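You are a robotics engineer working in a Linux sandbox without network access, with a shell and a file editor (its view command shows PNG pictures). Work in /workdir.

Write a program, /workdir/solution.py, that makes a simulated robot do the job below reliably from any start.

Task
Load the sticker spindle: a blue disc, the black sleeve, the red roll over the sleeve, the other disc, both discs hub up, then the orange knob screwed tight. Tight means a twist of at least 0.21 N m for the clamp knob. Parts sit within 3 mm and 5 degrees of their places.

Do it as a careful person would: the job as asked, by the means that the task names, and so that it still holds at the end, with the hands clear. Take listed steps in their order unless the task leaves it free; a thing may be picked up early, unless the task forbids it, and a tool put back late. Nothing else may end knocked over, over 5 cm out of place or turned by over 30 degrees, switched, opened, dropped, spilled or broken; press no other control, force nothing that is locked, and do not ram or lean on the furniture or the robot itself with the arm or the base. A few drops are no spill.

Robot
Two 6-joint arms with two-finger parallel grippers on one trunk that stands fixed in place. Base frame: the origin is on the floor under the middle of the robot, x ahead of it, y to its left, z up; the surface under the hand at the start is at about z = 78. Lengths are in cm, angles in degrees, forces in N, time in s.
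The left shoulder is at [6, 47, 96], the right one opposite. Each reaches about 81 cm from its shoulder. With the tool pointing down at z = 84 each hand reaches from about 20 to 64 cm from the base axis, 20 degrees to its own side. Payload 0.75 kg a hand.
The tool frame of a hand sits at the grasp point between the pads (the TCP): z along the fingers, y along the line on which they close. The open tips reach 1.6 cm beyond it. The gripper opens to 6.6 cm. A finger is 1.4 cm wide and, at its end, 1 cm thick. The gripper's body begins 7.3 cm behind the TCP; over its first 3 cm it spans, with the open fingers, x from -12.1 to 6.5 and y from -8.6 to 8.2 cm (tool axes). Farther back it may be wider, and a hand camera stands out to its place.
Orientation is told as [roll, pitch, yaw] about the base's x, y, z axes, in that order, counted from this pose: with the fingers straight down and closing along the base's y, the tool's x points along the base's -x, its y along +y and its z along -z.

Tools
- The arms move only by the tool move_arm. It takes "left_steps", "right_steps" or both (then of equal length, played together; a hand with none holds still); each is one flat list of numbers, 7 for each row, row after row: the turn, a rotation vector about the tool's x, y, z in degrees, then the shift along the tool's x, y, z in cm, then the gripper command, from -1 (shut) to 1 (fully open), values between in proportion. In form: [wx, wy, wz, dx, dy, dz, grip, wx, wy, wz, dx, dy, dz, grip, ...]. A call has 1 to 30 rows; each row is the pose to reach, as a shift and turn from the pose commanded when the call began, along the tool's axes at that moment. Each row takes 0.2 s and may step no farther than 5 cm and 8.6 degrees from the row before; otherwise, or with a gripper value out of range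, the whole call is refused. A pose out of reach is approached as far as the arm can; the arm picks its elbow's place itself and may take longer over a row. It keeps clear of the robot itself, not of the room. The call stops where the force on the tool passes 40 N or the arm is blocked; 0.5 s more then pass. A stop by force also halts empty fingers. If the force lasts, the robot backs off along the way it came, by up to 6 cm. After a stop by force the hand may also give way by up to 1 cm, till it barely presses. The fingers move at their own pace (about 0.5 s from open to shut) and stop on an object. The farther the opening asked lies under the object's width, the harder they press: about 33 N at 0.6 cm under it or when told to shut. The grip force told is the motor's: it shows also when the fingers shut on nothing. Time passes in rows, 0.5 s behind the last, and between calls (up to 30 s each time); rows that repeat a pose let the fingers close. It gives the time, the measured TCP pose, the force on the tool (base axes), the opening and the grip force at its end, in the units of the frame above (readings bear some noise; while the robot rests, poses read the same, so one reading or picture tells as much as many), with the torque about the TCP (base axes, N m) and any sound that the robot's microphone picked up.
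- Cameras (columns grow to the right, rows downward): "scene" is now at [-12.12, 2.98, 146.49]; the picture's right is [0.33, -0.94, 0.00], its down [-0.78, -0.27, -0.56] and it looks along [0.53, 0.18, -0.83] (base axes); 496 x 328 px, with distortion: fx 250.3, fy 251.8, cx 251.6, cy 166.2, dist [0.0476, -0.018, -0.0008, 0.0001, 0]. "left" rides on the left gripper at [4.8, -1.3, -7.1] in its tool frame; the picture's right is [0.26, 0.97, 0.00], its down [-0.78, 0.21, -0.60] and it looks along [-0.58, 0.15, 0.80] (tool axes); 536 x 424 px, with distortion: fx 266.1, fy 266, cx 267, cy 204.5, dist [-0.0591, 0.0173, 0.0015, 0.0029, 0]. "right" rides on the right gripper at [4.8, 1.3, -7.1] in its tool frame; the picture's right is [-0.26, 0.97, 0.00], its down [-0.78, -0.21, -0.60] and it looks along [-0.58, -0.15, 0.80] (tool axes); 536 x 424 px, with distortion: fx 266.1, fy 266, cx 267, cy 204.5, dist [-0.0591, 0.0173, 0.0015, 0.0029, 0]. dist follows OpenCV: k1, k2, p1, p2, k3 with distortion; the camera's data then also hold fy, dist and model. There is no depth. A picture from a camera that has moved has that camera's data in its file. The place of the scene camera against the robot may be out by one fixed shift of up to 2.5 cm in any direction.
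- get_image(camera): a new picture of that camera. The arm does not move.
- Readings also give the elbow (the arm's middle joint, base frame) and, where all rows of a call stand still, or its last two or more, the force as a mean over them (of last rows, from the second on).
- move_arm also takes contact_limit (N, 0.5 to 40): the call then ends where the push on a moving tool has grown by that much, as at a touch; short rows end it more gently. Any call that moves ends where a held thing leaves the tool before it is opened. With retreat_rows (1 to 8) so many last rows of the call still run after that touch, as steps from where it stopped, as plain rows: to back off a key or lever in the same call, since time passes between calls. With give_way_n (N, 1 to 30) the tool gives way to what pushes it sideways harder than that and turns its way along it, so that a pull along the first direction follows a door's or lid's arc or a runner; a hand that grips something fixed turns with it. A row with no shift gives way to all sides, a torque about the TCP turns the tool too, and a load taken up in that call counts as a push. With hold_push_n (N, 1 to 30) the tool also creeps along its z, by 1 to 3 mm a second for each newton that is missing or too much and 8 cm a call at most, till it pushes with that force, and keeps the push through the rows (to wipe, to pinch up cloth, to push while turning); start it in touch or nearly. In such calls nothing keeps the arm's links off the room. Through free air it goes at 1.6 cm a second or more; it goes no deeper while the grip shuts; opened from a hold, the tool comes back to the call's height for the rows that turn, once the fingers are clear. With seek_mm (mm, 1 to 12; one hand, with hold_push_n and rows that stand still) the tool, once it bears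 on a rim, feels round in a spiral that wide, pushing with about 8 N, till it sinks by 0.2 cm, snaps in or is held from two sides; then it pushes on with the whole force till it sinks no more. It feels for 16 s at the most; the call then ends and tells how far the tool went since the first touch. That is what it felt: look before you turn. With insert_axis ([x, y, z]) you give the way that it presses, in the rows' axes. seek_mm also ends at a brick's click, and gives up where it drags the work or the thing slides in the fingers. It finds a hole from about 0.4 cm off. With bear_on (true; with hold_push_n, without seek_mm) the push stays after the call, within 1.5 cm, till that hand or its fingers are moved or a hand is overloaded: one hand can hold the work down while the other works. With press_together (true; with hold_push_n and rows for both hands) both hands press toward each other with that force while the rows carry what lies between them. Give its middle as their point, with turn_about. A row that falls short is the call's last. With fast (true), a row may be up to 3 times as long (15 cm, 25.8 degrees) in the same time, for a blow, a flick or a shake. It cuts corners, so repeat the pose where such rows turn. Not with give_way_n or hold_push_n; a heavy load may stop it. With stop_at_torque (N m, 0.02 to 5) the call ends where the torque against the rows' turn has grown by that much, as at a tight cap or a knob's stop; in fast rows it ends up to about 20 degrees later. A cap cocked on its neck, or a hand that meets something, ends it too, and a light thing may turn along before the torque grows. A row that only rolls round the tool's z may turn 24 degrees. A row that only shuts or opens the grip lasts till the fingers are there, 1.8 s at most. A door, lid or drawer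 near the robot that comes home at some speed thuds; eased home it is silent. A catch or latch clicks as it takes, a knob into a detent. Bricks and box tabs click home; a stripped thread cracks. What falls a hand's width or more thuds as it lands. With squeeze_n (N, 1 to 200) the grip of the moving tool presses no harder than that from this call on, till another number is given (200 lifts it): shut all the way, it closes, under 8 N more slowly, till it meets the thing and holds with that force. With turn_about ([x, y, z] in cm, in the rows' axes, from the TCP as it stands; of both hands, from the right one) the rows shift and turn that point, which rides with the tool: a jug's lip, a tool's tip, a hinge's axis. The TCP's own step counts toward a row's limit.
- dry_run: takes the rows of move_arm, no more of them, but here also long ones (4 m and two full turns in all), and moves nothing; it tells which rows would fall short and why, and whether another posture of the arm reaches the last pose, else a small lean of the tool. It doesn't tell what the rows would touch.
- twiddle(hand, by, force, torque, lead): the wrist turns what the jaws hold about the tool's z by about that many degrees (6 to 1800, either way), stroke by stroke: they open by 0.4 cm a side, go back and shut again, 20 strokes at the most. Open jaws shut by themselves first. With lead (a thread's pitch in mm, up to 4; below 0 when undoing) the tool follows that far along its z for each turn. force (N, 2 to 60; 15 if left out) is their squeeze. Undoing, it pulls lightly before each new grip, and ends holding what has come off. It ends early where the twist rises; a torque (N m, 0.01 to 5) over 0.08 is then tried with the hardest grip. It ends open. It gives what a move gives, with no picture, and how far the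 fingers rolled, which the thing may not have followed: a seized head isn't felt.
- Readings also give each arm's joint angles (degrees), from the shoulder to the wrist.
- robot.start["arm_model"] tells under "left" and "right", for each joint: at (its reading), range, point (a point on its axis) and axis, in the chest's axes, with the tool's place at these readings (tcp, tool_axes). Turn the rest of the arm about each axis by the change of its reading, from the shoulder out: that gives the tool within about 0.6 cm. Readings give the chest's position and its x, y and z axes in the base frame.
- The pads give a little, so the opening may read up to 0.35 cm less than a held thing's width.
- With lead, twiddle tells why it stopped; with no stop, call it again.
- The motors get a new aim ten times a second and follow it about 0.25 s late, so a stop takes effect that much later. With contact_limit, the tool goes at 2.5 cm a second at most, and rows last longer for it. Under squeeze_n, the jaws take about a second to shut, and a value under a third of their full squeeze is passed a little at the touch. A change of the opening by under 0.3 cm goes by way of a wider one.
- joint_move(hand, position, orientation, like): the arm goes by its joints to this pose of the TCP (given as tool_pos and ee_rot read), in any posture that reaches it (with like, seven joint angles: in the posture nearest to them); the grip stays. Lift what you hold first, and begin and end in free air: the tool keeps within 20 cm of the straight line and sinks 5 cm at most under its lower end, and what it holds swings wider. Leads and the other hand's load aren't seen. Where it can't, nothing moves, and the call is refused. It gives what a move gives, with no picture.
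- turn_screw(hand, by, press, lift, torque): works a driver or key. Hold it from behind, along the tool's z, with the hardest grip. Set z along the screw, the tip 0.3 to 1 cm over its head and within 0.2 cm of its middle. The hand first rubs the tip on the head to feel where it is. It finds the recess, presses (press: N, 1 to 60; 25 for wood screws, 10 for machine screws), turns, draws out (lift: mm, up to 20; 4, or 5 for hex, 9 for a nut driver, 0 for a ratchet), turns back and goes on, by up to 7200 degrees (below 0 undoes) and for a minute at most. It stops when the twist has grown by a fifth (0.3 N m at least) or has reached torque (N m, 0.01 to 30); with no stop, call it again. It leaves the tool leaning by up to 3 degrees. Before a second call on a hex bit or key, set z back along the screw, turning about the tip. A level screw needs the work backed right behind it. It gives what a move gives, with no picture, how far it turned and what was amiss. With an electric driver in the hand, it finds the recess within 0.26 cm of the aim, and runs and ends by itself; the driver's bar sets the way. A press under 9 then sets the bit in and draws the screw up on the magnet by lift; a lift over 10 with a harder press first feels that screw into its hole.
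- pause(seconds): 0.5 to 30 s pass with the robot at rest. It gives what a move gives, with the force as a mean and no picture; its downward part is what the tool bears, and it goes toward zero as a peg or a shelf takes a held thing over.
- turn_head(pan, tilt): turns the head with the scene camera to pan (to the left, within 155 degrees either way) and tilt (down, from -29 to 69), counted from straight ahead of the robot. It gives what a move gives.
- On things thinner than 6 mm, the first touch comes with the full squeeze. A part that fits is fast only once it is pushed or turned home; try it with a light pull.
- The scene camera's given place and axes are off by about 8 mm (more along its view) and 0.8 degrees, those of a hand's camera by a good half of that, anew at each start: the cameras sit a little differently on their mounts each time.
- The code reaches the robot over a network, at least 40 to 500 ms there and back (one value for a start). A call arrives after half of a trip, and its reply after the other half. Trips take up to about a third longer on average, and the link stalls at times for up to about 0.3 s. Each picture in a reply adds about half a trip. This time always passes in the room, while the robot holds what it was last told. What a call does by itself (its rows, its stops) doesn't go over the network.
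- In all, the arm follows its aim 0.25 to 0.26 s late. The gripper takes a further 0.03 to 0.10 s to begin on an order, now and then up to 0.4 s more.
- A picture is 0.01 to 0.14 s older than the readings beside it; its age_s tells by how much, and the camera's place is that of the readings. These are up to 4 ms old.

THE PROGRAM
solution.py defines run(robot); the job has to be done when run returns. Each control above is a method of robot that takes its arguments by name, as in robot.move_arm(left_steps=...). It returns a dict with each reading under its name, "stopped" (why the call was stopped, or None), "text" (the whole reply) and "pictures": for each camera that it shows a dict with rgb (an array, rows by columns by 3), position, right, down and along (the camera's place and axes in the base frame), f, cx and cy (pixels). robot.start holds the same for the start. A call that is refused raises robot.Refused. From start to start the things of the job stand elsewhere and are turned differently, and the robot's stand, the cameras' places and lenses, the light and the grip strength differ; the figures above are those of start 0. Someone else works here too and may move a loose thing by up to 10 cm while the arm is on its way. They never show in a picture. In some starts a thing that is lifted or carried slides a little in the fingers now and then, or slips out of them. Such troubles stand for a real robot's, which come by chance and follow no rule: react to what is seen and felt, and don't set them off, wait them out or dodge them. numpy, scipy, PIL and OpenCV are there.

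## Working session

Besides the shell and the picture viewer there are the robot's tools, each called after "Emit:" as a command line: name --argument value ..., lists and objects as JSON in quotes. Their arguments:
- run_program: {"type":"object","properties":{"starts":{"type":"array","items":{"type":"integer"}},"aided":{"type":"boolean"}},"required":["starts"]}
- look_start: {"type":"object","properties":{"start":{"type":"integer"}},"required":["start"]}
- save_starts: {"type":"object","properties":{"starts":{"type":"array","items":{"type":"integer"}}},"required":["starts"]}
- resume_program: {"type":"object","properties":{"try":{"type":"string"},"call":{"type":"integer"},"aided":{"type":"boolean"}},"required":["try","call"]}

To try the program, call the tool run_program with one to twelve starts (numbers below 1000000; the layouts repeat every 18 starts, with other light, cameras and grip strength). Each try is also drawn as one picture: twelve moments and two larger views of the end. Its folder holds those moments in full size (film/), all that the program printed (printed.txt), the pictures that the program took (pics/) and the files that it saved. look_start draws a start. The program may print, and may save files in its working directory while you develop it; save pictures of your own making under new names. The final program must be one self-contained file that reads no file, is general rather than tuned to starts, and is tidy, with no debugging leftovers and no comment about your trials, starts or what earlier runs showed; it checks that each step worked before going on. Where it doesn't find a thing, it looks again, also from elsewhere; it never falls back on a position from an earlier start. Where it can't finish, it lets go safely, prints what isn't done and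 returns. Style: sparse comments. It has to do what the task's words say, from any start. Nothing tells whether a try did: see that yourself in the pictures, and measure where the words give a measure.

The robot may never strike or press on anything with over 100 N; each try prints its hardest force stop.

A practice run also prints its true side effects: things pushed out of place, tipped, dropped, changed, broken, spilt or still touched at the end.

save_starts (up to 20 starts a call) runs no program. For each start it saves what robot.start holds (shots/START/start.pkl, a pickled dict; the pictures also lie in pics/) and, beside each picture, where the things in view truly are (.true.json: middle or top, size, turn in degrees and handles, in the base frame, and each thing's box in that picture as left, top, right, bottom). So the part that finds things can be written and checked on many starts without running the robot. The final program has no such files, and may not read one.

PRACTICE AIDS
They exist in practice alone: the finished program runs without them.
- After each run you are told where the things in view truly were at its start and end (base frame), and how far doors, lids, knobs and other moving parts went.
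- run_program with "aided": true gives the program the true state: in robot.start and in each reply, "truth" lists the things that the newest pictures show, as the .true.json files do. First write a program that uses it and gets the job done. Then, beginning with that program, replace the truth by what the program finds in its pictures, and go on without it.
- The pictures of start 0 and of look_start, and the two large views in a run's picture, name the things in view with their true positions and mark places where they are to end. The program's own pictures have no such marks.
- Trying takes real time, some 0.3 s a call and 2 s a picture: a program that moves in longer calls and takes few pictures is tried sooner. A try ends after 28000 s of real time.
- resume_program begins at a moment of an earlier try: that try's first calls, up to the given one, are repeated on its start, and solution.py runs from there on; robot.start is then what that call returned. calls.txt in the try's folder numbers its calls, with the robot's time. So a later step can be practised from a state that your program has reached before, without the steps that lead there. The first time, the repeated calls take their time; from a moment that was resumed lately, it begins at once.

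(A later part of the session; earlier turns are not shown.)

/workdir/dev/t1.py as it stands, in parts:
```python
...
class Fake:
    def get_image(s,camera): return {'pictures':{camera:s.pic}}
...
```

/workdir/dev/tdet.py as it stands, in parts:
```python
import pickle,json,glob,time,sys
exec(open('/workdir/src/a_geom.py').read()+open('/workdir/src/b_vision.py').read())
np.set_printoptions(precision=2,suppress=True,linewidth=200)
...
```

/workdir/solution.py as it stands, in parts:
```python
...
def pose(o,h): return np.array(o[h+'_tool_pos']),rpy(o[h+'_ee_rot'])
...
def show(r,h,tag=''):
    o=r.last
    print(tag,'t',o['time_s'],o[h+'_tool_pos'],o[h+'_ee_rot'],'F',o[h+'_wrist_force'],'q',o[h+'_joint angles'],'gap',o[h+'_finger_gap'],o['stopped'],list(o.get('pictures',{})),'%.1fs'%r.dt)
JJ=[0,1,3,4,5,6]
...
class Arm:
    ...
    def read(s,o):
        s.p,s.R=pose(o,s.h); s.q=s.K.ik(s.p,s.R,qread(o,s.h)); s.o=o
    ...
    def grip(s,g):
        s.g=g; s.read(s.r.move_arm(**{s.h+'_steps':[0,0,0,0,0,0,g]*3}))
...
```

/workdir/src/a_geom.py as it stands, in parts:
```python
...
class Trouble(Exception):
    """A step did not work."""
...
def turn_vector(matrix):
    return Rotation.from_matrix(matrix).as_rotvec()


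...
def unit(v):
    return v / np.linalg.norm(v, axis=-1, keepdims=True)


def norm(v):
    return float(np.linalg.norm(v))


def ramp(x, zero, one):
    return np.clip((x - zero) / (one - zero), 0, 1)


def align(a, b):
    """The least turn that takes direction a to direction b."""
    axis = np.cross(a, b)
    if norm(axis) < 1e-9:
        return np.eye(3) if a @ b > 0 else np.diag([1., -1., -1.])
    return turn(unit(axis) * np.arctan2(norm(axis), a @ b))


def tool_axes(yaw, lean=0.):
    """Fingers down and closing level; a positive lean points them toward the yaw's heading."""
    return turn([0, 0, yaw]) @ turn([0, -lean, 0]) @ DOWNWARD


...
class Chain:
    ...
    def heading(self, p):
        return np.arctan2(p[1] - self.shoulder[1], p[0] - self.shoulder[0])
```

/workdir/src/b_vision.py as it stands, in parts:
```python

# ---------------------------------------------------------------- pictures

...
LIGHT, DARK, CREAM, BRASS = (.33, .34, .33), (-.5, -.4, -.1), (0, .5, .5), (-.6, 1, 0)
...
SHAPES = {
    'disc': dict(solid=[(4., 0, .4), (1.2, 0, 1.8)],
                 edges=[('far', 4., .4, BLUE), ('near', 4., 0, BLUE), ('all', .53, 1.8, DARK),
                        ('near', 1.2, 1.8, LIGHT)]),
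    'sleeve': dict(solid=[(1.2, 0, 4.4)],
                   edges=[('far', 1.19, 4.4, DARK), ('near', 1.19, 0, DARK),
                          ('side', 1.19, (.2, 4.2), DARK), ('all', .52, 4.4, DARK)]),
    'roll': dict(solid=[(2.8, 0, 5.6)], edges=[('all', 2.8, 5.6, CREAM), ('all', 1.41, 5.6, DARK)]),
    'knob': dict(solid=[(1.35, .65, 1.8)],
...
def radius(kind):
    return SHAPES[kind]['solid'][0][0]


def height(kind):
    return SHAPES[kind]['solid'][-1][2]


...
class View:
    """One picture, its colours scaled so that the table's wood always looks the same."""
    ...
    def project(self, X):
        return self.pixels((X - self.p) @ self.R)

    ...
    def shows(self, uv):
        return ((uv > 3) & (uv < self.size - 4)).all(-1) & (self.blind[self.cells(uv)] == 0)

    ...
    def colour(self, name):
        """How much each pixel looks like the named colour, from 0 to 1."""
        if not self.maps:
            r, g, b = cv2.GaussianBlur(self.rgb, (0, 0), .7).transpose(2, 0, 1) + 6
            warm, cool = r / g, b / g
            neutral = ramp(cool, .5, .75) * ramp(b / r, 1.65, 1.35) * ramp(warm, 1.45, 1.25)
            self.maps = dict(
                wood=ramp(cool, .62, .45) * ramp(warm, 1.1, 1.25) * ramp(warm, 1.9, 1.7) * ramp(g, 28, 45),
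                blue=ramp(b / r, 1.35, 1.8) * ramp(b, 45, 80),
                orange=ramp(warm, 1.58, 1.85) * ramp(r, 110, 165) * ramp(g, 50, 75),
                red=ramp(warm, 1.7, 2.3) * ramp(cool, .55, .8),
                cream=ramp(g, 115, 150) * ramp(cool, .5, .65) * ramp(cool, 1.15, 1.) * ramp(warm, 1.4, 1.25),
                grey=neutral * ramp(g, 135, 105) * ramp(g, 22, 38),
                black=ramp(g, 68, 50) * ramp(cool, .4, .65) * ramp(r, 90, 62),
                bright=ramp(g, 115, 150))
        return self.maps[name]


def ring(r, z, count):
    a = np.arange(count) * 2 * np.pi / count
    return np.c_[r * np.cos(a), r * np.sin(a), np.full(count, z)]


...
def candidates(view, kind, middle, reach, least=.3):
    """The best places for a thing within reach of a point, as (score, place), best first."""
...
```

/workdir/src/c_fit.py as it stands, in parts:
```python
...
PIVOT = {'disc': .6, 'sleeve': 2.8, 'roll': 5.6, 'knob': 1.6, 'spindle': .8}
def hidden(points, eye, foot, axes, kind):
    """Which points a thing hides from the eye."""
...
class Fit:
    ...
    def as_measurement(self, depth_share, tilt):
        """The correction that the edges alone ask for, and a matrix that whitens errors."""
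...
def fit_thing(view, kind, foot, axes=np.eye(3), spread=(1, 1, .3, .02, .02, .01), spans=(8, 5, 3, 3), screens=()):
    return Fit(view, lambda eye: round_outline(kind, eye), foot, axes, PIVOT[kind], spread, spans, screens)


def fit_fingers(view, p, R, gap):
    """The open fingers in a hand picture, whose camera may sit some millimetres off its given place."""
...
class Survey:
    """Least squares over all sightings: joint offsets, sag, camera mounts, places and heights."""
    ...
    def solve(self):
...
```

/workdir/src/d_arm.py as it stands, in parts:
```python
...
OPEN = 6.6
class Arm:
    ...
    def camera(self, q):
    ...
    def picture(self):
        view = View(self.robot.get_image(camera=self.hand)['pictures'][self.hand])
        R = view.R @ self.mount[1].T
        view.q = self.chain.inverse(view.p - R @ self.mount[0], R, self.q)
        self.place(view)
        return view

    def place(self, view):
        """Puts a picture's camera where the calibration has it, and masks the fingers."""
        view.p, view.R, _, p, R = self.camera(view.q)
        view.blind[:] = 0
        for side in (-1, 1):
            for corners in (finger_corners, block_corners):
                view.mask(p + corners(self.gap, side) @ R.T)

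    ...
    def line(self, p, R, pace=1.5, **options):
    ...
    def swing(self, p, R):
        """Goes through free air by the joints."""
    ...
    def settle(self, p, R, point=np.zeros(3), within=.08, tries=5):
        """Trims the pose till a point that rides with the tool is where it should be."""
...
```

View /workdir/dev/z.png

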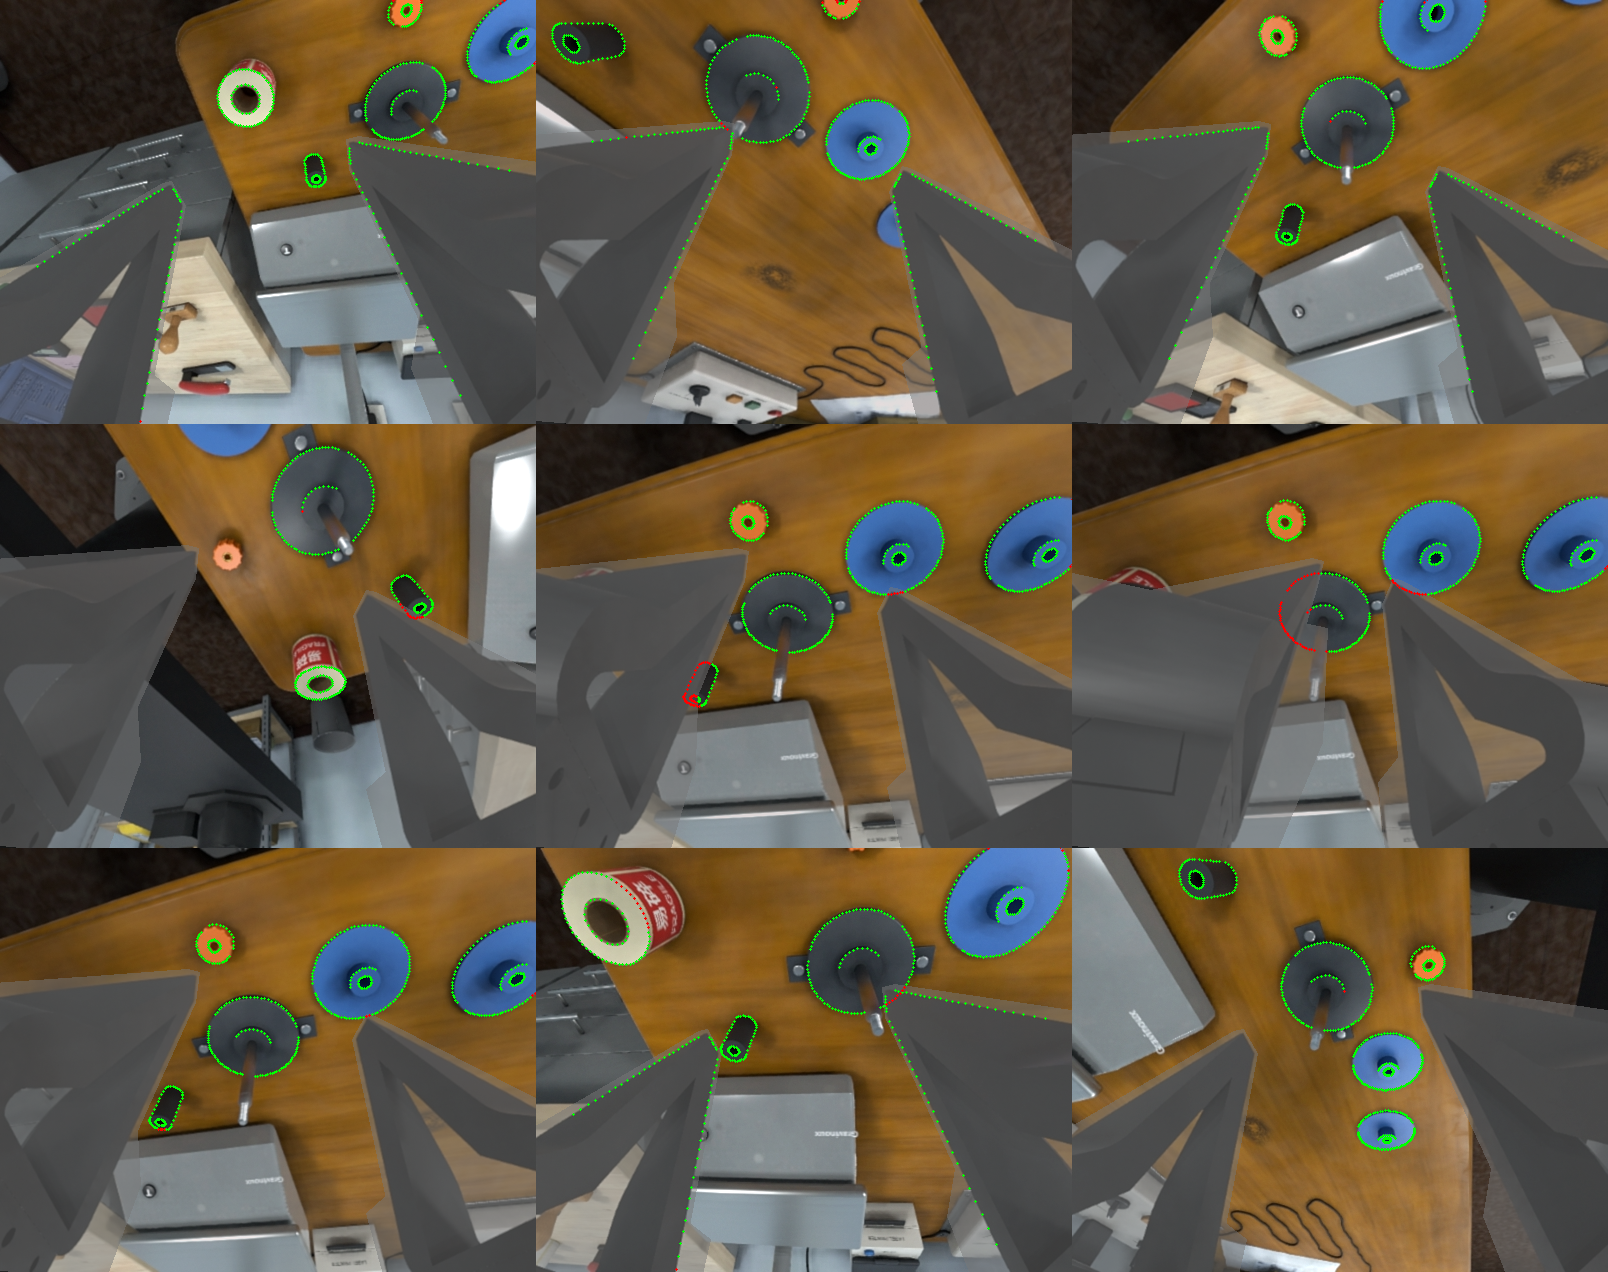

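```bash
cd /workdir; python - <<'E'
import re
s=open('src/b_vision.py').read()
s=s.replace("""edges=[('all', 2.8, 5.6, CREAM), ('all', 1.41, 5.6, DARK)]),""","""
                 edges=[('far', 2.8, 5.6, CREAM), ('near', 2.8, 5.3, CREAM), ('all', 1.41, 5.6, DARK)]),""").replace("5.6)], \n","5.6)],\n")
s=s.replace("orange=ramp(warm, 1.58, 1.85) * ramp(r, 110, 165) * ramp(g, 50, 75),","orange=ramp(warm + .9 * np.clip(cool - .4, 0, .35), 1.58, 1.85) * ramp(r, 110, 165) * ramp(g, 50, 75),")
open('src/b_vision.py','w').write(s)
E
cat > src/e_plan.py <<'E'


# ---------------------------------------------------------------- the table and the things on it

# how high above a part's foot the finger tips grip it
GRIP_HEIGHT = {'disc': .75, 'sleeve': 2.4, 'roll': 3.4, 'knob': .6}
GRIP_WIDTH = {'disc': 2.4, 'sleeve': 2.4, 'roll': 5.6, 'knob': 2.75}
TIP = height('spindle')


def approach_opening(kind):
    return min(GRIP_WIDTH[kind] + 2., OPEN)


def gripper_boxes(opening):
    """Boxes round the gripper, as (low corner, high corner) in tool axes."""
    boxes = [((-2, -8.6, -14), (2, 8.6, -7.3)), ((3.5, -2.7, -14), (6.6, 2.7, -6.6)), ((-12.1, -3, -15), (-2, 3, -9.8))]
    for x0, x1, thick, z0, z1 in ((-.7, 1.3, 1., 0, 1.6), (-1.4, 1.7, 1.8, -2, 0), (-2.5, 2.4, 2.7, -4.2, -2),
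                                  (-2.5, 2.4, 4., -7.3, -4.2)):
        boxes += [((x0, opening / 2, z0), (x1, opening / 2 + thick, z1)),
                  ((x0, -opening / 2 - thick, z0), (x1, -opening / 2, z1))]
    return np.array(boxes)


def clearance(p, R, opening, cloud):
    near = (cloud[np.linalg.norm(cloud - p, axis=1) < 19] - p) @ R
    if not len(near):
        return 9.
    boxes = gripper_boxes(opening)
    outside = np.maximum(boxes[:, 0] - near[:, None], near[:, None] - boxes[:, 1])
    return float((np.linalg.norm(np.maximum(outside, 0), axis=2) + np.minimum(outside.max(2), 0)).min())


def grip_point(kind, lean):
    """The part's foot in tool axes when it is gripped with this lean."""
    up = tool_axes(0, lean).T @ UP
    return np.array([0. if kind == 'knob' else .25, 0, 1.6]) - up * (GRIP_HEIGHT[kind] + .45 * abs(np.sin(lean)))


class Thing:
    def __init__(self, survey, kind, level):
        self.survey, self.kind, self.level = survey, kind, level
        self.place, self.state, self.seen, self.latest = None, 'lost', False, None

    def put(self, foot, spread=3.):
        self.place, self.state = self.survey.add(foot[:2], spread), 'loose'

    @property
    def index(self):
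        return np.r_[self.place, self.level]

    @property
    def foot(self):
        return self.survey.x[self.index]

    def cloud(self):
        points = [ring(r, z, int(8 + 7 * r)) for r, _, top in SHAPES[self.kind]['solid']
                  for z in np.arange(top, 0, -1.)]
        return np.vstack(points) + self.foot


class TableMap:
    """Which centimetre squares were seen to be bare wood, and which to be covered by something."""

    def __init__(self):
        self.grid = np.stack(np.meshgrid(np.arange(12., 80), np.arange(-55., 60), [0.], indexing='ij'), -1)[:, :, 0]
        self.wood, self.covered = np.zeros((2,) + self.grid.shape[:2])

    def add(self, view, level, things):
        points = (self.grid + level * UP).reshape(-1, 3)
        uv = view.project(points)
        shown = view.shows(uv) & (unit(view.p - points)[:, 2] > .4) & ((points - view.p) @ view.R[:, 2] > 5)
        for thing in things:
            shown &= ~hidden(points, view.p, thing.foot, np.eye(3), thing.kind)
            shown &= np.linalg.norm((points - thing.foot)[:, :2], axis=1) > radius(thing.kind) + 2
        cells = view.cells(uv)
        wood = view.colour('wood')[cells] > .4
        self.wood += (shown & wood).reshape(self.wood.shape)
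        self.covered += (shown & ~wood & (view.rgb[cells][:, 1] > 55)).reshape(self.wood.shape)

    def cloud(self, level):
        """Whatever covers the wood is taken to rise steeply from its border."""
        covered = ((self.covered > 0) & (self.wood == 0)).astype(np.uint8)
        covered = cv2.morphologyEx(covered, cv2.MORPH_OPEN, np.ones((4, 4), np.uint8), anchor=(-1, -1))
        depth = cv2.distanceTransform(covered, cv2.DIST_L2, 3)
        tops = self.grid + np.minimum(2.7 + .8 * depth, 10)[..., None] * UP
        return np.vstack([tops[covered > 0], (self.grid + 1.5 * UP)[(covered > 0) & (depth < 1.5)]]) + level * UP

    def spots(self, margin):
        bare = cv2.morphologyEx((self.wood > self.covered).astype(np.uint8), cv2.MORPH_CLOSE, np.ones((3, 3), np.uint8))
        room = cv2.distanceTransform(np.pad(bare, 1), cv2.DIST_L2, 3)[1:-1, 1:-1]
        return self.grid[::2, ::2][room[::2, ::2] > margin]


def best_yaw(arm, kind, foot, lean, rise, cloud, widest=120):
    """The cheapest yaw for holding a part at a place and rise cm above it, as (cost, yaw)."""
    best = np.inf, 0.
    for twist in np.arange(-widest, widest + 1, 15) * DEG:
        yaw = arm.chain.heading(foot) + twist
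        R = tool_axes(yaw, lean)
        p = foot - R @ grip_point(kind, lean)
        slack = min(arm.chain.slack(p, R), arm.chain.slack(p + rise * UP, R))
        cost = .3 * twist ** 2 + .5 * max(1.5 - slack, 0)
        if slack > 0 and cost < best[0]:
            room = clearance(p, R, approach_opening(kind), cloud)
            if room > .3:
                best = min(best, (cost + 2 * max(2. - room, 0) ** 2, yaw))
    return best
E
cat > src/f_job.py <<'E'


# ---------------------------------------------------------------- the job

# each part in its order, with the height of its seat above the table
STACK = [('disc', 1.35), ('sleeve', 3.15), ('roll', 1.75), ('disc', 7.55), ('knob', 9.35)]
LEANS = np.array([0, 6, 12, 18, 24, 30]) * DEG
TRAVEL = 15.


class Job:
    def __init__(self, robot):
        self.robot, self.survey, self.map = robot, Survey(), TableMap()
        self.arms = [Arm(robot, hand, self.survey) for hand in HANDS]
        self.level = self.survey.add([TABLE], .6)
        self.spindle = Thing(self.survey, 'spindle', self.level)
        self.parts = [Thing(self.survey, kind, self.level) for kind, _ in STACK]
        self.stack, self.active = [], None
        self.survey.solve()

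    @property
    def table(self):
        return self.survey.x[self.level[0]]

    def standing(self, but=None):
        return [t for t in [self.spindle] + self.parts if t.state in ('loose', 'fitted') and t is not but]

    def obstacles(self, but=None):
        return np.vstack([t.cloud() for t in self.standing(but)] + [self.map.cloud(self.table)])

    def axis_point(self, rise):
        return self.spindle.foot + rise * UP

    # ---- moving about

    def within_reach(self, arm, p, R):
        inward = unit((arm.chain.shoulder - p) * [1, 1, 0])
        while arm.chain.slack(p, R) < 0:
            p = p + .2 * inward
        return p

    def rise(self, arm, level):
        p, R = arm.pose()
        if p[2] < level - .5:
            arm.line(self.within_reach(arm, np.r_[p[:2], level], R), R, pace=2.5)

    def park(self, arm):
        side = np.sign(arm.chain.shoulder[1])
        self.rise(arm, self.table + TRAVEL)
        arm.swing(np.array([20., 30 * side, self.table + 27]), tool_axes(-50 * DEG * side))

    def use(self, arm):
        if self.active not in (None, arm):
            self.park(self.active)
        self.active = arm

    def travel(self, arm, p, R, hanging=0.):
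        """Up, over everything, and to the spot above the pose."""
        self.use(arm)
        level = self.table + TRAVEL + hanging
        self.rise(arm, level)
        arm.swing(self.within_reach(arm, np.r_[p[:2], max(p[2], level)], R), R)

    def view_from(self, arm, target, distance, twist=0.):
        for lean in np.arange(0, 61, 5) * DEG:
            R = tool_axes(arm.chain.heading(target) + twist * (1 - lean), lean)
            p = target - R @ [-2.5, 0, distance]
            p[2] = max(p[2], self.table + TRAVEL + 2)
            if arm.chain.slack(p, R) > 1:
                break
        self.travel(arm, p, R)

    # ---- seeing

    def overview(self):
        """Rough places of everything from the head camera."""
        self.robot.turn_head(pan=0, tilt=50)
        view = View(self.robot.get_image(camera='scene')['pictures']['scene'])
        found = candidates(view, 'spindle', np.array([42., 0, self.table]), 30, .45)
        if not found:
            raise Trouble('the spindle was not found')
        self.spindle.put(found[0][1])
        for part in sorted(self.parts, key=lambda t: -radius(t.kind)):
            for score, foot in candidates(view, part.kind, self.spindle.foot, 40, .2):
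                if all(norm(foot - t.foot) > radius(t.kind) + radius(part.kind) for t in self.standing()):
                    part.put(foot)
                    print('overview', part.kind, score, foot)
                    break

    def sight(self, arm, view, thing, reach):
        """Finds one thing near where it should be and adds it to the survey."""
        rough = arm.finger_fits < 2
        spread = (1, 1, 1.2, .07, .07, .01) if rough else (1, 1, .3, .02, .02, .01)
        others = self.standing(thing)
        if thing.state == 'fitted':
            starts = [thing.foot]
        else:
            starts = [foot for _, foot in candidates(view, thing.kind, thing.foot, reach, .35)
                      if not any(t.seen and norm((foot - t.foot)[:2]) < radius(t.kind) + radius(thing.kind) - 1.5
                                 for t in others)]
        screens = [(t.foot, np.eye(3), t.kind) for t in others]
        for foot in starts[:2]:
            fit = fit_thing(view, thing.kind, foot, spread=spread, screens=screens)
            trace(arm.hand, thing.kind, thing.state, 'q %.2f cover %.2f' % (fit.quality, fit.cover), fit.origin - thing.foot, fit=fit, view=view)
            if fit.quality < .7 or fit.cover < .45:
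                continue
            measurement = fit.as_measurement(.003 + .0012 * norm(fit.centre - fit.eye) / radius(thing.kind), .7 * DEG)
            sighting = (arm, view.q, fit, (thing.index, PIVOT[thing.kind]), *measurement)
            surprise = self.survey.surprise(sighting)
            if surprise > 3: trace('   surprise %.1f' % surprise)
            if surprise > 6:
                if thing.state == 'fitted' or thing is self.spindle or abs(fit.origin[2] - self.table) > .6:
                    continue
                thing.put(fit.origin)
                sighting = (arm, view.q, fit, (thing.index, PIVOT[thing.kind]), *measurement)
            self.survey.sightings.append(sighting)
            thing.seen, thing.latest = True, fit
            return True
        return False

    def look(self, arm, wanted=None):
        """Takes a hand picture and returns the things that were found in it."""
        view, found = arm.picture(), []
        if arm.opening == OPEN and arm.finger_fits < 4:
            fit = fit_fingers(view, *arm.pose(view.q), OPEN)
            if fit.quality > .7:
                self.survey.sightings.append((arm, view.q, fit, None, *fit.as_measurement(.004, .15 * DEG)))
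                arm.finger_fits += 1
                self.survey.solve()
                arm.place(view)
        for thing in self.standing():
            if thing is self.spindle and self.stack:
                continue
            first = not any(s[0] is arm and s[3] is not None for s in self.survey.sightings)
            reach = 9 if first else 12 if thing is wanted else 2.5 if thing.seen else 7
            if self.sight(arm, view, thing, reach):
                found.append(thing)
                if first:
                    self.survey.solve()
                    arm.place(view)
        self.survey.solve()
        arm.place(view)
        if arm.finger_fits > 1:
            self.map.add(view, self.table, self.standing())
        return found

    def calibrate(self, arm):
        for distance, twist in ((26, 0), (18, 1.1), (18, -1.1), (15, 0)):
            self.view_from(arm, self.spindle.foot, distance, twist)
            self.look(arm)

    def in_hand(self, arm, part):
        """Measures where the held part sits in the tool's axes."""
        view = arm.picture()
        p, R = arm.pose(view.q)
        view.p, view.R = (view.p - p) @ R, R.T @ view.R
        fit = fit_thing(view, part.kind, *part.hold, spread=(.3, .1, .3, .03, .06, .01), spans=(14, 8, 5, 3, 3))
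        trace('in hand', part.kind, 'q %.2f cover %.2f' % (fit.quality, fit.cover), fit.origin, fit.origin - part.hold[0],
              turn_vector(fit.axes @ part.hold[1].T) / DEG, fit=fit, view=view)
        if fit.quality > .6:
            part.hold = fit.origin, fit.axes
        return fit.quality > .6

    # ---- planning

    def route(self, part, seat):
        best = (np.inf,)
        cloud = self.obstacles(part)
        around = np.vstack([t.cloud() for t in self.standing(part) if t.state == 'loose' and t is not self.spindle]
                           + [self.map.cloud(self.table)])
        for arm in self.arms:
            for lean in LEANS[:1] if part.kind == 'knob' else LEANS:
                cost, yaw = best_yaw(arm, part.kind, part.foot, lean, 4., cloud)
                more, end_yaw = best_yaw(arm, part.kind, self.axis_point(seat), lean, TIP + .8 - seat, around, 45)
                best = min(best, (cost + more + 8 * lean ** 2, arm, lean, yaw, end_yaw), key=lambda b: b[0])
        trace('route', part.kind, best[0], best[1].hand, np.array(best[2:]) / DEG)
        return best[1:]

    # ---- handling

    def pick(self, arm, part, lean, yaw):
        R, point = tool_axes(yaw, lean), grip_point(part.kind, lean)
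        arm.opening = approach_opening(part.kind)
        self.travel(arm, part.foot - R @ point, R)
        self.look(arm, part)
        above = height(part.kind) - GRIP_HEIGHT[part.kind] + 1.8
        arm.line(part.foot - R @ point + above * UP, R)
        if part not in self.look(arm, part):
            raise Trouble('part not seen')
        ray = part.latest.centre - part.latest.eye
        foot = part.latest.eye + ray * (self.table + PIVOT[part.kind] - part.latest.eye[2]) / ray[2] - PIVOT[part.kind] * UP
        p = foot - R @ point
        arm.settle(p + (above - .8) * UP, R, point, .15, 2)
        arm.line(p + .3 * UP, R, pace=.7)
        arm.settle(p, R, point, .1, 3)
        p0, R0 = arm.pose()
        trace('at grasp', p0 - p, arm.reply[arm.hand + '_wrist_force'])
        arm.grip(0)
        part.state, part.hold = 'held', ((foot - p0) @ R0, R0.T)
        trace('gripped', arm.gap, arm.reply[arm.hand + '_grasp_force'], arm.pose()[0] - p0, part.hold[0])
        self.in_hand(arm, part)
        arm.line(p + 4 * UP, R)
        self.in_hand(arm, part)

    def holding_pose(self, part, foot, yaw, lean):
        """The tool pose at which the held part stands upright on a point."""
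        R = tool_axes(yaw, lean)
        R = align(R @ part.hold[1][:, 2], UP) @ R
        return foot - R @ part.hold[0], R

    def held_foot(self, arm, part):
        p, R = arm.pose()
        return p + R @ part.hold[0]

    def lower(self, arm, part, rise, yaw, lean, **options):
        stopped = arm.line(*self.holding_pose(part, self.axis_point(rise), yaw, lean), **options)
        trace('  lower %.2f' % rise, self.held_foot(arm, part) - self.spindle.foot, 'tilt', (arm.pose()[1] @ part.hold[1][:, 2])[:2] / DEG,
              arm.reply[arm.hand + '_wrist_force'], stopped)
        return stopped

    def hover(self, arm, part, rise, yaw, lean):
        arm.settle(*self.holding_pose(part, self.axis_point(rise), yaw, lean), part.hold[0], .07)
        trace('  hover', self.held_foot(arm, part) - self.spindle.foot, arm.reply[arm.hand + '_wrist_force'])

    def release(self, arm, part, seat):
        arm.grip(approach_opening(part.kind))
        part.state, part.place, part.level = 'fitted', self.spindle.place, self.survey.add([self.table + seat], .5)
        self.stack.append(part)
        self.rise(arm, self.table + TRAVEL)
        arm.opening = OPEN
        self.view_from(arm, self.axis_point(seat), 14)
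        self.look(arm)
        trace('seat', part.kind, part.foot - self.spindle.foot)

    def prepare(self):
        for arm in self.arms:
            self.park(arm)
        self.overview()
        for arm in self.arms[::-1]:
            self.calibrate(arm)
        for t in self.standing():
            trace(t.kind, t.foot, t.seen)
E
cat > dev/devtools.py <<'E'

import pickle, time, traceback
np.set_printoptions(precision=2, suppress=True, linewidth=200)
_D = dict(robot=None, fits=[], n=0)
def trace(*a, fit=None, view=None):
    r = _D['robot']
    print('[%d %.0f]' % (len(r.L) - 1, r.last['time_s']) if r else '', *a, flush=True)
    if fit is not None: _D['fits'].append((r.npic if r else 0, str(a[1]), fit.points.astype(np.float32), fit.target.astype(np.float32), fit.used))
class Log:
    def __init__(s, robot):
        s.r = robot; s.L = [('start', {}, robot.start)]; s.last = robot.start; s.Refused = robot.Refused; s.start = robot.start; s.npic = 0
    def __getattr__(s, n):
        f = getattr(s.r, n)
        def g(**k):
            o = f(**k); s.L.append((n, k, o))
            if 'left_tool_pos' in o: s.last = o
            if n == 'get_image': s.npic = len(s.L) - 1
            return o
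        return g
    def save(s):
        L = []
        for n, k, o in s.L:
            o = dict(o)
            if 'pictures' in o: o['pictures'] = {c: dict(p) for c, p in o['pictures'].items()}
            L.append((n, k, o))
        pickle.dump(L, open('log.pkl', 'wb')); pickle.dump(_D['fits'], open('fits.pkl', 'wb'))
_run = run
def run(robot):
    r = _D['robot'] = Log(robot)
    try: _run(r)
    except Exception: print(traceback.format_exc())
    finally: r.save()
E
cat > dev/x1.py <<'E'

def run(robot):
    job = Job(robot); job.prepare()
    for part, (kind, seat) in zip(job.parts, STACK):
        arm, lean, yaw, end_yaw = job.route(part, seat)
        job.pick(arm, part, lean, yaw)
        p, R = job.holding_pose(part, job.axis_point(TIP + 1.5), end_yaw, lean)
        job.travel(arm, p, R, p[2] - job.table - TRAVEL)
        job.in_hand(arm, part)
        job.hover(arm, part, TIP + .5, end_yaw, lean)
        if kind == 'knob':
            job.in_hand(arm, part)
            for z in (TIP + .1, TIP - .2, TIP - .5):
                job.lower(arm, part, z, end_yaw, lean, pace=.3)
            job.in_hand(arm, part)
            for i in range(4):
                o = robot.twiddle(hand=arm.hand, by=360 if i == 0 else 1800, force=15, torque=.3, lead=1.)
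                arm.read(o); trace(o['text'][-700:], arm.pose()[0] - job.spindle.foot)
                arm.picture()
                if o['stopped']: break
            arm.opening = 5; job.rise(arm, job.table + 20); arm.picture()
            break
        z = TIP + .5
        while z > seat + .1:
            z = max(z - (.8 if z > 8.5 or (kind == 'roll' and z > 6.5) else 1.5), seat + .1)
            if job.lower(arm, part, z, end_yaw, lean, pace=.5) or job.held_foot(arm, part)[2] - job.table > z + 1.2:
                job.in_hand(arm, part); return
        job.in_hand(arm, part)
        job.release(arm, part, seat)
E
cat > dev/mk.sh <<'E'
#!/bin/bash
cd /workdir; cat src/[a-f]_*.py $1 dev/devtools.py > solution.py; python -m py_compile solution.py
E
chmod +x dev/mk.sh; dev/mk.sh dev/x1.py; python dev/t1.py 006_start3 | grep -E "roll|knob|spindle" | head -60
```

```text
      roll sc1.00 q0.99 cov1.00 sur0.8 [-0.24 -0.54  0.31]
      spindle sc0.96 q0.99 cov1.00 sur1.2 [-0.25 -0.49 -0.03] 1.1s
      spindle sc0.82 q0.96 cov1.00 sur2.2 [-0.75  0.75 -0.89] 0.8s
      spindle sc0.97 q0.99 cov0.79 sur1.4 [-0.27  0.    0.32] 1.0s
      roll sc1.00 q0.94 cov0.61 sur2.4 [-0.06  0.34  0.16]
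      spindle sc0.80 q0.99 cov1.00 sur1.9 [-0.04  0.1   0.04] 0.7s
      knob sc0.98 q1.00 cov1.00 sur0.9 [ 0.36  0.07 -0.  ]
      spindle sc0.86 q0.97 cov1.00 sur1.6 [0.02 0.07 0.02] 0.7s
      roll sc1.00 q0.99 cov1.00 sur2.4 [0.05 0.12 0.21]
      spindle sc0.85 q0.97 cov1.00 sur1.3 [ 0.03  0.02 -0.03] 0.3s
      roll sc1.00 q0.99 cov1.00 sur1.8 [0.09 0.13 0.23]
      knob sc0.98 q0.95 cov1.00 sur1.5 [0.01 0.02 0.11]
      spindle sc0.90 q0.98 cov1.00 sur0.9 [ 0.04  0.   -0.02] 0.3s
      spindle sc0.92 q1.00 cov0.72 sur1.2 [-0.1   0.04  0.02] 0.2s
      knob sc1.00 q1.00 cov1.00 sur1.0 [ 0.06 -0.09 -0.13]
      spindle sc0.91 q0.91 cov0.65 sur3.4 [ 0.12 -0.16 -0.02] 0.4s
      knob sc1.00 q0.98 cov1.00 sur0.7 [ 0.01 -0.04 -0.1 ]
      spindle sc0.88 q0.98 cov0.60 sur3.1 [ 0.07 -0.11  0.02] 0.3s
      knob sc1.00 q0.98 cov1.00 sur0.8 [-0.01 -0.07 -0.14]
      spindle sc0.94 q0.86 cov0.51 sur2.3 [ 0.09 -0.16 -0.15] 0.4s
      knob sc1.00 q1.00 cov1.00 sur0.6 [ 0.   -0.05 -0.11]
      spindle sc0.88 q0.84 cov0.56 sur2.2 [ 0.1  -0.16 -0.18] 0.3s
      knob sc1.00 q0.98 cov1.00 sur1.0 [-0.01 -0.05 -0.14]
      spindle sc0.91 q0.90 cov0.71 sur2.5 [ 0.07 -0.04 -0.05] 0.3s
      knob sc0.94 q1.00 cov1.00 sur1.3 [-0.04 -0.07 -0.02]
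      spindle sc0.91 q0.99 cov1.00 sur1.8 [-0.1   0.06  0.03] 0.5s
      roll sc1.00 q0.95 cov1.00 sur1.9 [ 0.08  0.01 -0.08]
      spindle sc0.89 q0.99 cov1.00 sur1.4 [-0.01 -0.03  0.03] 1.0s
      spindle sc0.93 q0.95 cov1.00 sur1.5 [ 0.03 -0.05  0.11] 1.0s
      spindle sc0.99 q0.98 cov1.00 sur1.7 [ 0.03 -0.06  0.13] 0.5s
      knob sc1.00 q0.97 cov1.00 sur1.5 [ 0.02 -0.05 -0.11]
      spindle sc0.93 q1.00 cov0.96 sur0.7 [0.02 0.01 0.08] 0.6s
      spindle sc0.73 q0.14 cov0.66 sur14.4 [0.42 1.53 0.08] 0.5s
      spindle sc0.87 q0.92 cov0.97 sur1.8 [ 0.01 -0.06 -0.03] 0.4s
      spindle sc0.84 q0.91 cov1.00 sur2.4 [-0.02 -0.08 -0.12] 0.4s
      spindle sc0.83 q0.95 cov1.00 sur1.8 [ 0.01 -0.03 -0.08] 0.4s
      spindle sc0.83 q0.89 cov1.00 sur1.8 [ 0.04 -0.04 -0.06] 0.4s
      spindle sc0.83 q0.94 cov0.97 sur1.7 [ 0.02 -0.03 -0.09] 0.5s
```

Emit:
run_program --starts '[0]'

```text
start 0: the program ran to its end; ended at 288 s after 181 calls; force stops 0; side effects: none; picture: runs/009_start0/film.png
truly, at the start (base frame, cm): guide disc middle [40.4, 24.9, 78.9], turned -178.0 degrees; core sleeve middle [47.8, -9.0, 80.2], turned 129.0 degrees; sticker roll middle [36.0, -14.3, 80.8], turned 6.0 degrees; guide disc middle [38.1, 13.0, 78.9], turned -90.0 degrees; clamp knob middle [32.7, 2.1, 78.9], turned 161.0 degrees; parcel scale tare button middle [57.6, -15.0, 84.4], slid to -0.0 (shut 0.0, open 0.2); parcel scale middle [69.5, -9.0, 97.0], turned -90.0 degrees; rubber stamp middle [66.0, -36.0, 90.9], turned -80.0 degrees
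truly, at the end (base frame, cm): guide disc middle [42.2, 2.5, 80.3], turned 148.0 degrees; sticker roll middle [42.3, 2.6, 82.6], turned 12.0 degrees; guide disc middle [42.2, 2.5, 86.5], turned -94.0 degrees; clamp knob middle [42.2, 2.5, 88.9], turned -9.0 degrees; parcel scale tare button middle [57.6, -15.0, 84.4], slid to -0.0 (shut 0.0, open 0.2); parcel scale middle [69.5, -9.0, 97.0], turned -90.0 degrees
truly, parts that move: parcel scale tare button slides from 0 (shut) to 2 (open) mm: -0 at the start, -0 to -0 on the way, -0 at the end; feed key slides from 0 (shut) to 3 (open) mm: -0 at the start, -0 to -0 on the way, -0 at the end
150 223] left disc fitted q 0.92 cover 0.93 [0.02 0.03 0.01]
[150 223] left knob loose q 1.00 cover 0.63 [-0.01  0.01  0.01]
[150 223] seat disc [0.   0.   7.55]
[150 223] route knob 1.118779263566564 left [  0.   -29.71 -51.25]
[152 226] left disc fitted q 1.00 cover 0.33 [-0.01 -0.01  0.13]
[152 226] left sleeve fitted q 0.00 cover 0.00 [0. 0. 0.]
[152 226] left roll fitted q 0.00 cover 0.00 [0. 0. 0.]
[152 226] left disc fitted q 0.97 cover 0.68 [ 0.09 -0.03 -0.  ]
[152 226] left knob loose q 0.98 cover 1.00 [ 0.03 -0.01 -0.08]
[154 229] left disc fitted q 0.94 cover 0.27 [-0.09  0.01  0.07]
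[154 229] left sleeve fitted q 0.00 cover 0.00 [0. 0. 0.]
[154 229] left roll fitted q 0.00 cover 0.00 [0. 0. 0.]
[154 229] left disc fitted q 1.00 cover 0.39 [-0.08  0.01  0.04]
[154 229] left knob loose q 0.92 cover 1.00 [ 0.06 -0.   -0.19]
[160 237] at grasp [ 0.02 -0.08  0.15] [-5.4, 9.9, 0.0]
[161 239] gripped 2.62 32.9 [ 0.01 -0.02 -0.  ] [0.06 0.07 2.35]
[162 239] in hand knob q 0.86 cover 0.83 [0.02 0.06 2.47] [-0.05 -0.01  0.12] [ 0.3   1.99 -0.  ]
[164 241] in hand knob q 0.82 cover 0.83 [0.03 0.06 2.44] [ 0.02 -0.   -0.03] [-0.16  0.2   0.  ]
[167 245] in hand knob q 0.86 cover 0.83 [0.04 0.06 2.44] [0.01 0.   0.  ] [-0.1   0.16  0.  ]
[172 251]   hover [-0.05  0.16 11.19] [10.7, -14.0, 1.1]
[173 251] in hand knob q 0.86 cover 0.83 [0.09 0.04 2.43] [ 0.05 -0.02 -0.01] [ 0.33  1.25 -0.  ]
[174 253]   lower 10.85 [ 0.01  0.   10.67] tilt [-0.02 -0.01] [10.8, -13.6, 1.3] None
[175 254]   lower 10.55 [ 0.   -0.03 10.56] tilt [-0.02  0.14] [2.7, -2.4, -2.2] None
[176 255]   lower 10.25 [ 0.08  0.01 10.33] tilt [-0.3   0.02] [-4.5, 5.8, -0.3] None
[177 255] in hand knob q 0.88 cover 0.83 [0.08 0.04 2.42] [-0.01 -0.   -0.01] [ 0.12 -0.2  -0.  ]
[178 286] force: [5.9, -6.9, 5.4]
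left_ft_torque: [0.12, 0.2, 0.0]
left_finger_gap: 2.69
left_grasp_force: 12.3
left_joint angles: [51.9, 47.2, 0.0, 45.2, -2.9, 83.7, -175.3]
left_elbow: [21.91, 26.55, 112.08]
right_tool_pos: [19.3, -30.02, 105.6]
right_ee_rot: [2.9, -3.6, 50.1]
right_wrist_force: [0.5, 0.6, 0.4]
right_ft_torque: [0.01, -0.01, 0.01]
right_finger_gap: 6.57
right_grasp_force: 0.1
right_joint angles: [49.2, -29.7, 0.0, 118.8, 2.9, 87.4, -1.1]
right_elbow: [-0.37, -54.38, 124.97]
chest position: [-0.01, 0.01, 96.0]
chest axes: [[1.0, 0.0, 0.0001], [0.0, 1.0, 0.0], [-0.0001, 0.0, 1.0]]
head pan, tilt: [0.1, 50.0]
fingers rolled: 153.0
strokes: 5
stopped: the arm has no room for the strokes [-0.06 -0.02 12.74]
```

```bash
cd /workdir; grep -vE "(loose|fitted) q" runs/009_start0/printed.txt | head -150
```

```text
overview disc 0.9928717613220215 [39.7 24.  78. ]
overview disc 0.9751280148824056 [37.57 12.27 78.  ]
overview roll 1.0 [ 35.3 -14.6  78. ]
overview knob 0.8727884258455383 [31.99  1.68 78.  ]
overview sleeve 0.7954869270324707 [47.22 -9.5  78.  ]
[21 49] spindle [42.15  2.25 77.89] True
[21 49] disc [40.34 24.79 77.89] True
[21 49] sleeve [47.73 -9.36 77.89] True
[21 49] roll [ 35.78 -14.62  77.89] True
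[21 49] disc [38.02 12.8  77.89] True
[21 49] knob [32.56  1.87 77.89] True
[21 49] route disc 0.43140993157921603 left [  6.   -17.91 -51.07]
[30 62] at grasp [-0.01  0.06 -0.05] [-0.7, 1.5, -5.3]
[31 64] gripped 2.24 32.8 [ 0.08 -0.08  0.11] [ 0.3  -0.07  2.35]
[32 64] in hand disc q 0.97 cover 0.72 [0.47 0.01 2.37] [0.17 0.08 0.02] [-0.17 -0.2   0.  ]
[34 66] in hand disc q 0.96 cover 0.72 [0.47 0.   2.37] [ 0.01 -0.   -0.  ] [ 0.06  0.04 -0.  ]
[37 71] in hand disc q 0.90 cover 0.72 [0.49 0.   2.36] [ 0.01 -0.   -0.01] [ 0.19  0.08 -0.  ]
[38 72]   hover [ 0.01 -0.04 11.16] [8.5, -10.5, 1.8]
[39 74]   lower 10.45 [-0.14  0.09  9.85] tilt [ 0.43 -0.36] [10.2, -12.4, 0.5] None
[40 75]   lower 9.65 [0.01 0.11 9.45] tilt [-0.06 -0.23] [9.4, -12.7, 0.2] None
[41 76]   lower 8.85 [-0.08  0.07  8.67] tilt [-0.03  0.05] [3.0, -2.7, 2.8] None
[42 77]   lower 8.05 [-0.1   0.06  7.82] tilt [-0.09  0.13] [1.1, -3.1, 3.5] None
[43 79]   lower 6.55 [-0.14  0.06  6.24] tilt [ 0.29 -0.22] [0.0, -0.5, 2.3] None
[44 80]   lower 5.05 [-0.11  0.07  4.64] tilt [ 0.31 -0.44] [0.5, -2.1, 3.1] None
[45 82]   lower 3.55 [-0.16  0.08  3.18] tilt [ 0.34 -0.18] [2.3, -4.8, 2.5] None
[46 84]   lower 2.05 [-0.15  0.07  1.79] tilt [ 0.2  -0.03] [1.6, -4.8, 3.2] None
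[47 85]   lower 1.45 [-0.03  0.01  1.47] tilt [-0.11 -0.12] [-11.5, 12.4, 5.4] None
[48 85] in hand disc q 0.67 cover 0.72 [0.48 0.01 2.37] [-0.01  0.    0.01] [-0.17 -0.21  0.  ]
[53 91] seat disc [0.   0.   1.32]
[53 91] route sleeve 0.7895683520871486 right [18.   42.12 53.82]
[63 109] at grasp [-0.01 -0.06 -0.07] [1.6, 2.1, -2.9]
[64 111] gripped 2.3 33.3 [0.01 0.04 0.05] [0.97 0.04 3.96]
[65 111] in hand sleeve q 0.90 cover 0.83 [1.03 0.01 3.96] [ 0.06 -0.03 -0.  ] [ 0.06 -0.3  -0.  ]
[67 113] in hand sleeve q 1.00 cover 0.83 [1.02 0.   3.97] [-0.01 -0.    0.01] [ 0.02 -0.01 -0.  ]
[70 117] in hand sleeve q 1.00 cover 0.83 [ 1.02 -0.    3.97] [ 0.   -0.01  0.  ] [ 0.05  0.08 -0.  ]
[75 123]   hover [ 0.11  0.11 11.52] [-1.0, -0.9, 1.5]
[76 124]   lower 10.45 [ 0.06  0.05 10.7 ] tilt [-0.04 -0.07] [1.8, 3.3, 3.9] None
[77 126]   lower 9.65 [-0.02  0.03  9.54] tilt [ 0.12 -0.19] [-0.8, -0.8, 1.0] None
[78 127]   lower 8.85 [-0.07 -0.08  8.76] tilt [ 0.13 -0.05] [2.4, 3.0, 3.4] None
[79 129]   lower 8.05 [-0.06 -0.14  7.74] tilt [-0.02  0.4 ] [-0.2, 0.6, 3.1] None
[80 130]   lower 6.55 [-0.05 -0.16  6.28] tilt [0.21 0.36] [1.2, 3.6, 3.1] None
[81 132]   lower 5.05 [-0.1  -0.08  4.47] tilt [0.18 0.26] [4.6, 4.8, 2.3] None
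[82 133]   lower 3.55 [-0.07 -0.15  3.25] tilt [0.3 0.4] [-1.4, -1.9, 3.1] None
[83 134]   lower 3.25 [-0.02 -0.03  3.2 ] tilt [-0.15 -0.24] [9.0, 11.0, 1.5] None
[84 134] in hand sleeve q 0.60 cover 0.83 [ 1.02 -0.01  3.97] [-0.   -0.01 -0.  ] [ 0.28 -0.4  -0.01]
[89 140] seat sleeve [0.   0.   3.14]
[89 140] route roll 0.7895683520871486 right [18.   47.43 53.75]
[97 153] at grasp [0.02 0.02 0.01] [-0.7, -0.8, -4.1]
[98 154] gripped 5.41 33.0 [0.01 0.07 0.11] [1.39 0.   4.96]
[99 154] in hand roll q 0.93 cover 0.78 [1.47 0.01 4.94] [ 0.09  0.01 -0.02] [ 0.11 -0.18 -0.  ]
[101 156] in hand roll q 0.94 cover 0.75 [1.52 0.03 4.91] [ 0.05  0.01 -0.03] [-0.05  0.27  0.  ]
[104 162] in hand roll q 0.91 cover 0.78 [1.48 0.01 4.94] [-0.04 -0.02  0.04] [ 0.09 -0.25 -0.  ]
[109 168]   hover [-0.07  0.04 11.38] [-9.3, -10.7, -4.2]
[110 169]   lower 10.45 [ 0.25 -0.12 10.54] tilt [-0.3   0.06] [2.5, 3.7, 2.4] None
[111 170]   lower 9.65 [-0.1   0.01  9.35] tilt [-0.16  0.08] [4.2, 4.5, 2.5] None
[112 172]   lower 8.85 [-0.11 -0.09  8.77] tilt [0.27 0.02] [0.2, 0.0, 1.4] None
[113 173]   lower 8.05 [-0.06 -0.03  7.94] tilt [0.33 0.09] [2.1, 2.8, 1.5] None
[114 174]   lower 7.25 [ 0.04 -0.08  7.17] tilt [-0.16  0.2 ] [2.3, 2.5, 2.5] None
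[115 176]   lower 6.45 [ 0.05 -0.11  6.33] tilt [-0.21  0.12] [1.9, 3.6, 0.4] None
[116 177]   lower 4.95 [-0.14  0.01  4.71] tilt [0.49 0.09] [1.8, 2.6, 2.1] None
[117 179]   lower 3.45 [-0.13 -0.08  3.05] tilt [0.17 0.22] [0.5, 0.7, 2.3] None
[118 180]   lower 1.95 [-0.01 -0.04  1.86] tilt [-0.02  0.1 ] [-0.1, 2.0, 5.9] None
[119 182]   lower 1.85 [-0.01 -0.03  1.85] tilt [0.05 0.04] [-3.1, -2.4, 6.9] None
[120 182] in hand roll q 0.81 cover 0.78 [1.47 0.01 4.95] [-0.01  0.    0.  ] [-0.01 -0.04  0.  ]
[124 187] seat roll [0.   0.   1.84]
[124 187] route disc 0.08772981689857208 left [  6.   -47.07 -51.23]
[132 202] at grasp [-0.04  0.01 -0.03] [0.6, -1.6, 1.8]
[133 204] gripped 2.24 33.0 [-0.02  0.01 -0.04] [0.3  0.02 2.36]
[134 204] in hand disc q 0.96 cover 0.71 [0.24 0.02 2.33] [-0.06 -0.   -0.03] [-0.02  0.07  0.  ]
[136 206] in hand disc q 0.96 cover 0.71 [0.24 0.02 2.33] [ 0. -0. -0.] [ 0.08 -0.19 -0.  ]
[139 210] in hand disc q 0.86 cover 0.70 [0.24 0.02 2.33] [ 0.   -0.    0.01] [ 0.05  0.23 -0.  ]
[140 212]   hover [ 0.03 -0.04 11.29] [1.2, -2.3, 2.7]
[141 213]   lower 10.45 [ 0.02 -0.02 10.53] tilt [-0.07  0.11] [7.3, -10.2, 1.4] None
[142 214]   lower 9.65 [0.04 0.04 9.35] tilt [0.26 0.01] [0.0, 0.5, 2.0] None
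[143 216]   lower 8.85 [0.03 0.04 8.52] tilt [0.19 0.09] [1.4, -1.7, 2.7] None
[144 217]   lower 8.05 [ 0.02 -0.    7.59] tilt [-0.01 -0.48] [3.4, -5.0, 8.6] None
[145 218]   lower 7.65 [0.03 0.   7.59] tilt [-0.19 -0.24] [7.6, -10.7, 2.6] None
[146 218] in hand disc q 0.62 cover 0.70 [0.24 0.02 2.33] [ 0.    0.   -0.01] [ 0.08 -0.19 -0.  ]
[150 223] seat disc [0.   0.   7.55]
[150 223] route knob 1.118779263566564 left [  0.   -29.71 -51.25]
[160 237] at grasp [ 0.02 -0.08  0.15] [-5.4, 9.9, 0.0]
[161 239] gripped 2.62 32.9 [ 0.01 -0.02 -0.  ] [0.06 0.07 2.35]
[162 239] in hand knob q 0.86 cover 0.83 [0.02 0.06 2.47] [-0.05 -0.01  0.12] [ 0.3   1.99 -0.  ]
[164 241] in hand knob q 0.82 cover 0.83 [0.03 0.06 2.44] [ 0.02 -0.   -0.03] [-0.16  0.2   0.  ]
[167 245] in hand knob q 0.86 cover 0.83 [0.04 0.06 2.44] [0.01 0.   0.  ] [-0.1   0.16  0.  ]
[172 251]   hover [-0.05  0.16 11.19] [10.7, -14.0, 1.1]
[173 251] in hand knob q 0.86 cover 0.83 [0.09 0.04 2.43] [ 0.05 -0.02 -0.01] [ 0.33  1.25 -0.  ]
[174 253]   lower 10.85 [ 0.01  0.   10.67] tilt [-0.02 -0.01] [10.8, -13.6, 1.3] None
[175 254]   lower 10.55 [ 0.   -0.03 10.56] tilt [-0.02  0.14] [2.7, -2.4, -2.2] None
[176 255]   lower 10.25 [ 0.08  0.01 10.33] tilt [-0.3   0.02] [-4.5, 5.8, -0.3] None
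[177 255] in hand knob q 0.88 cover 0.83 [0.08 0.04 2.42] [-0.01 -0.   -0.01] [ 0.12 -0.2  -0.  ]
[178 286] force: [5.9, -6.9, 5.4]
left_ft_torque: [0.12, 0.2, 0.0]
left_finger_gap: 2.69
left_grasp_force: 12.3
left_joint angles: [51.9, 47.2, 0.0, 45.2, -2.9, 83.7, -175.3]
left_elbow: [21.91, 26.55, 112.08]
right_tool_pos: [19.3, -30.02, 105.6]
right_ee_rot: [2.9, -3.6, 50.1]
right_wrist_force: [0.5, 0.6, 0.4]
right_ft_torque: [0.01, -0.01, 0.01]
right_finger_gap: 6.57
right_grasp_force: 0.1
right_joint angles: [49.2, -29.7, 0.0, 118.8, 2.9, 87.4, -1.1]
right_elbow: [-0.37, -54.38, 124.97]
chest position: [-0.01, 0.01, 96.0]
chest axes: [[1.0, 0.0, 0.0001], [0.0, 1.0, 0.0], [-0.0001, 0.0, 1.0]]
head pan, tilt: [0.1, 50.0]
fingers rolled: 153.0
strokes: 5
stopped: the arm has no room for the strokes [-0.06 -0.02 12.74]
```

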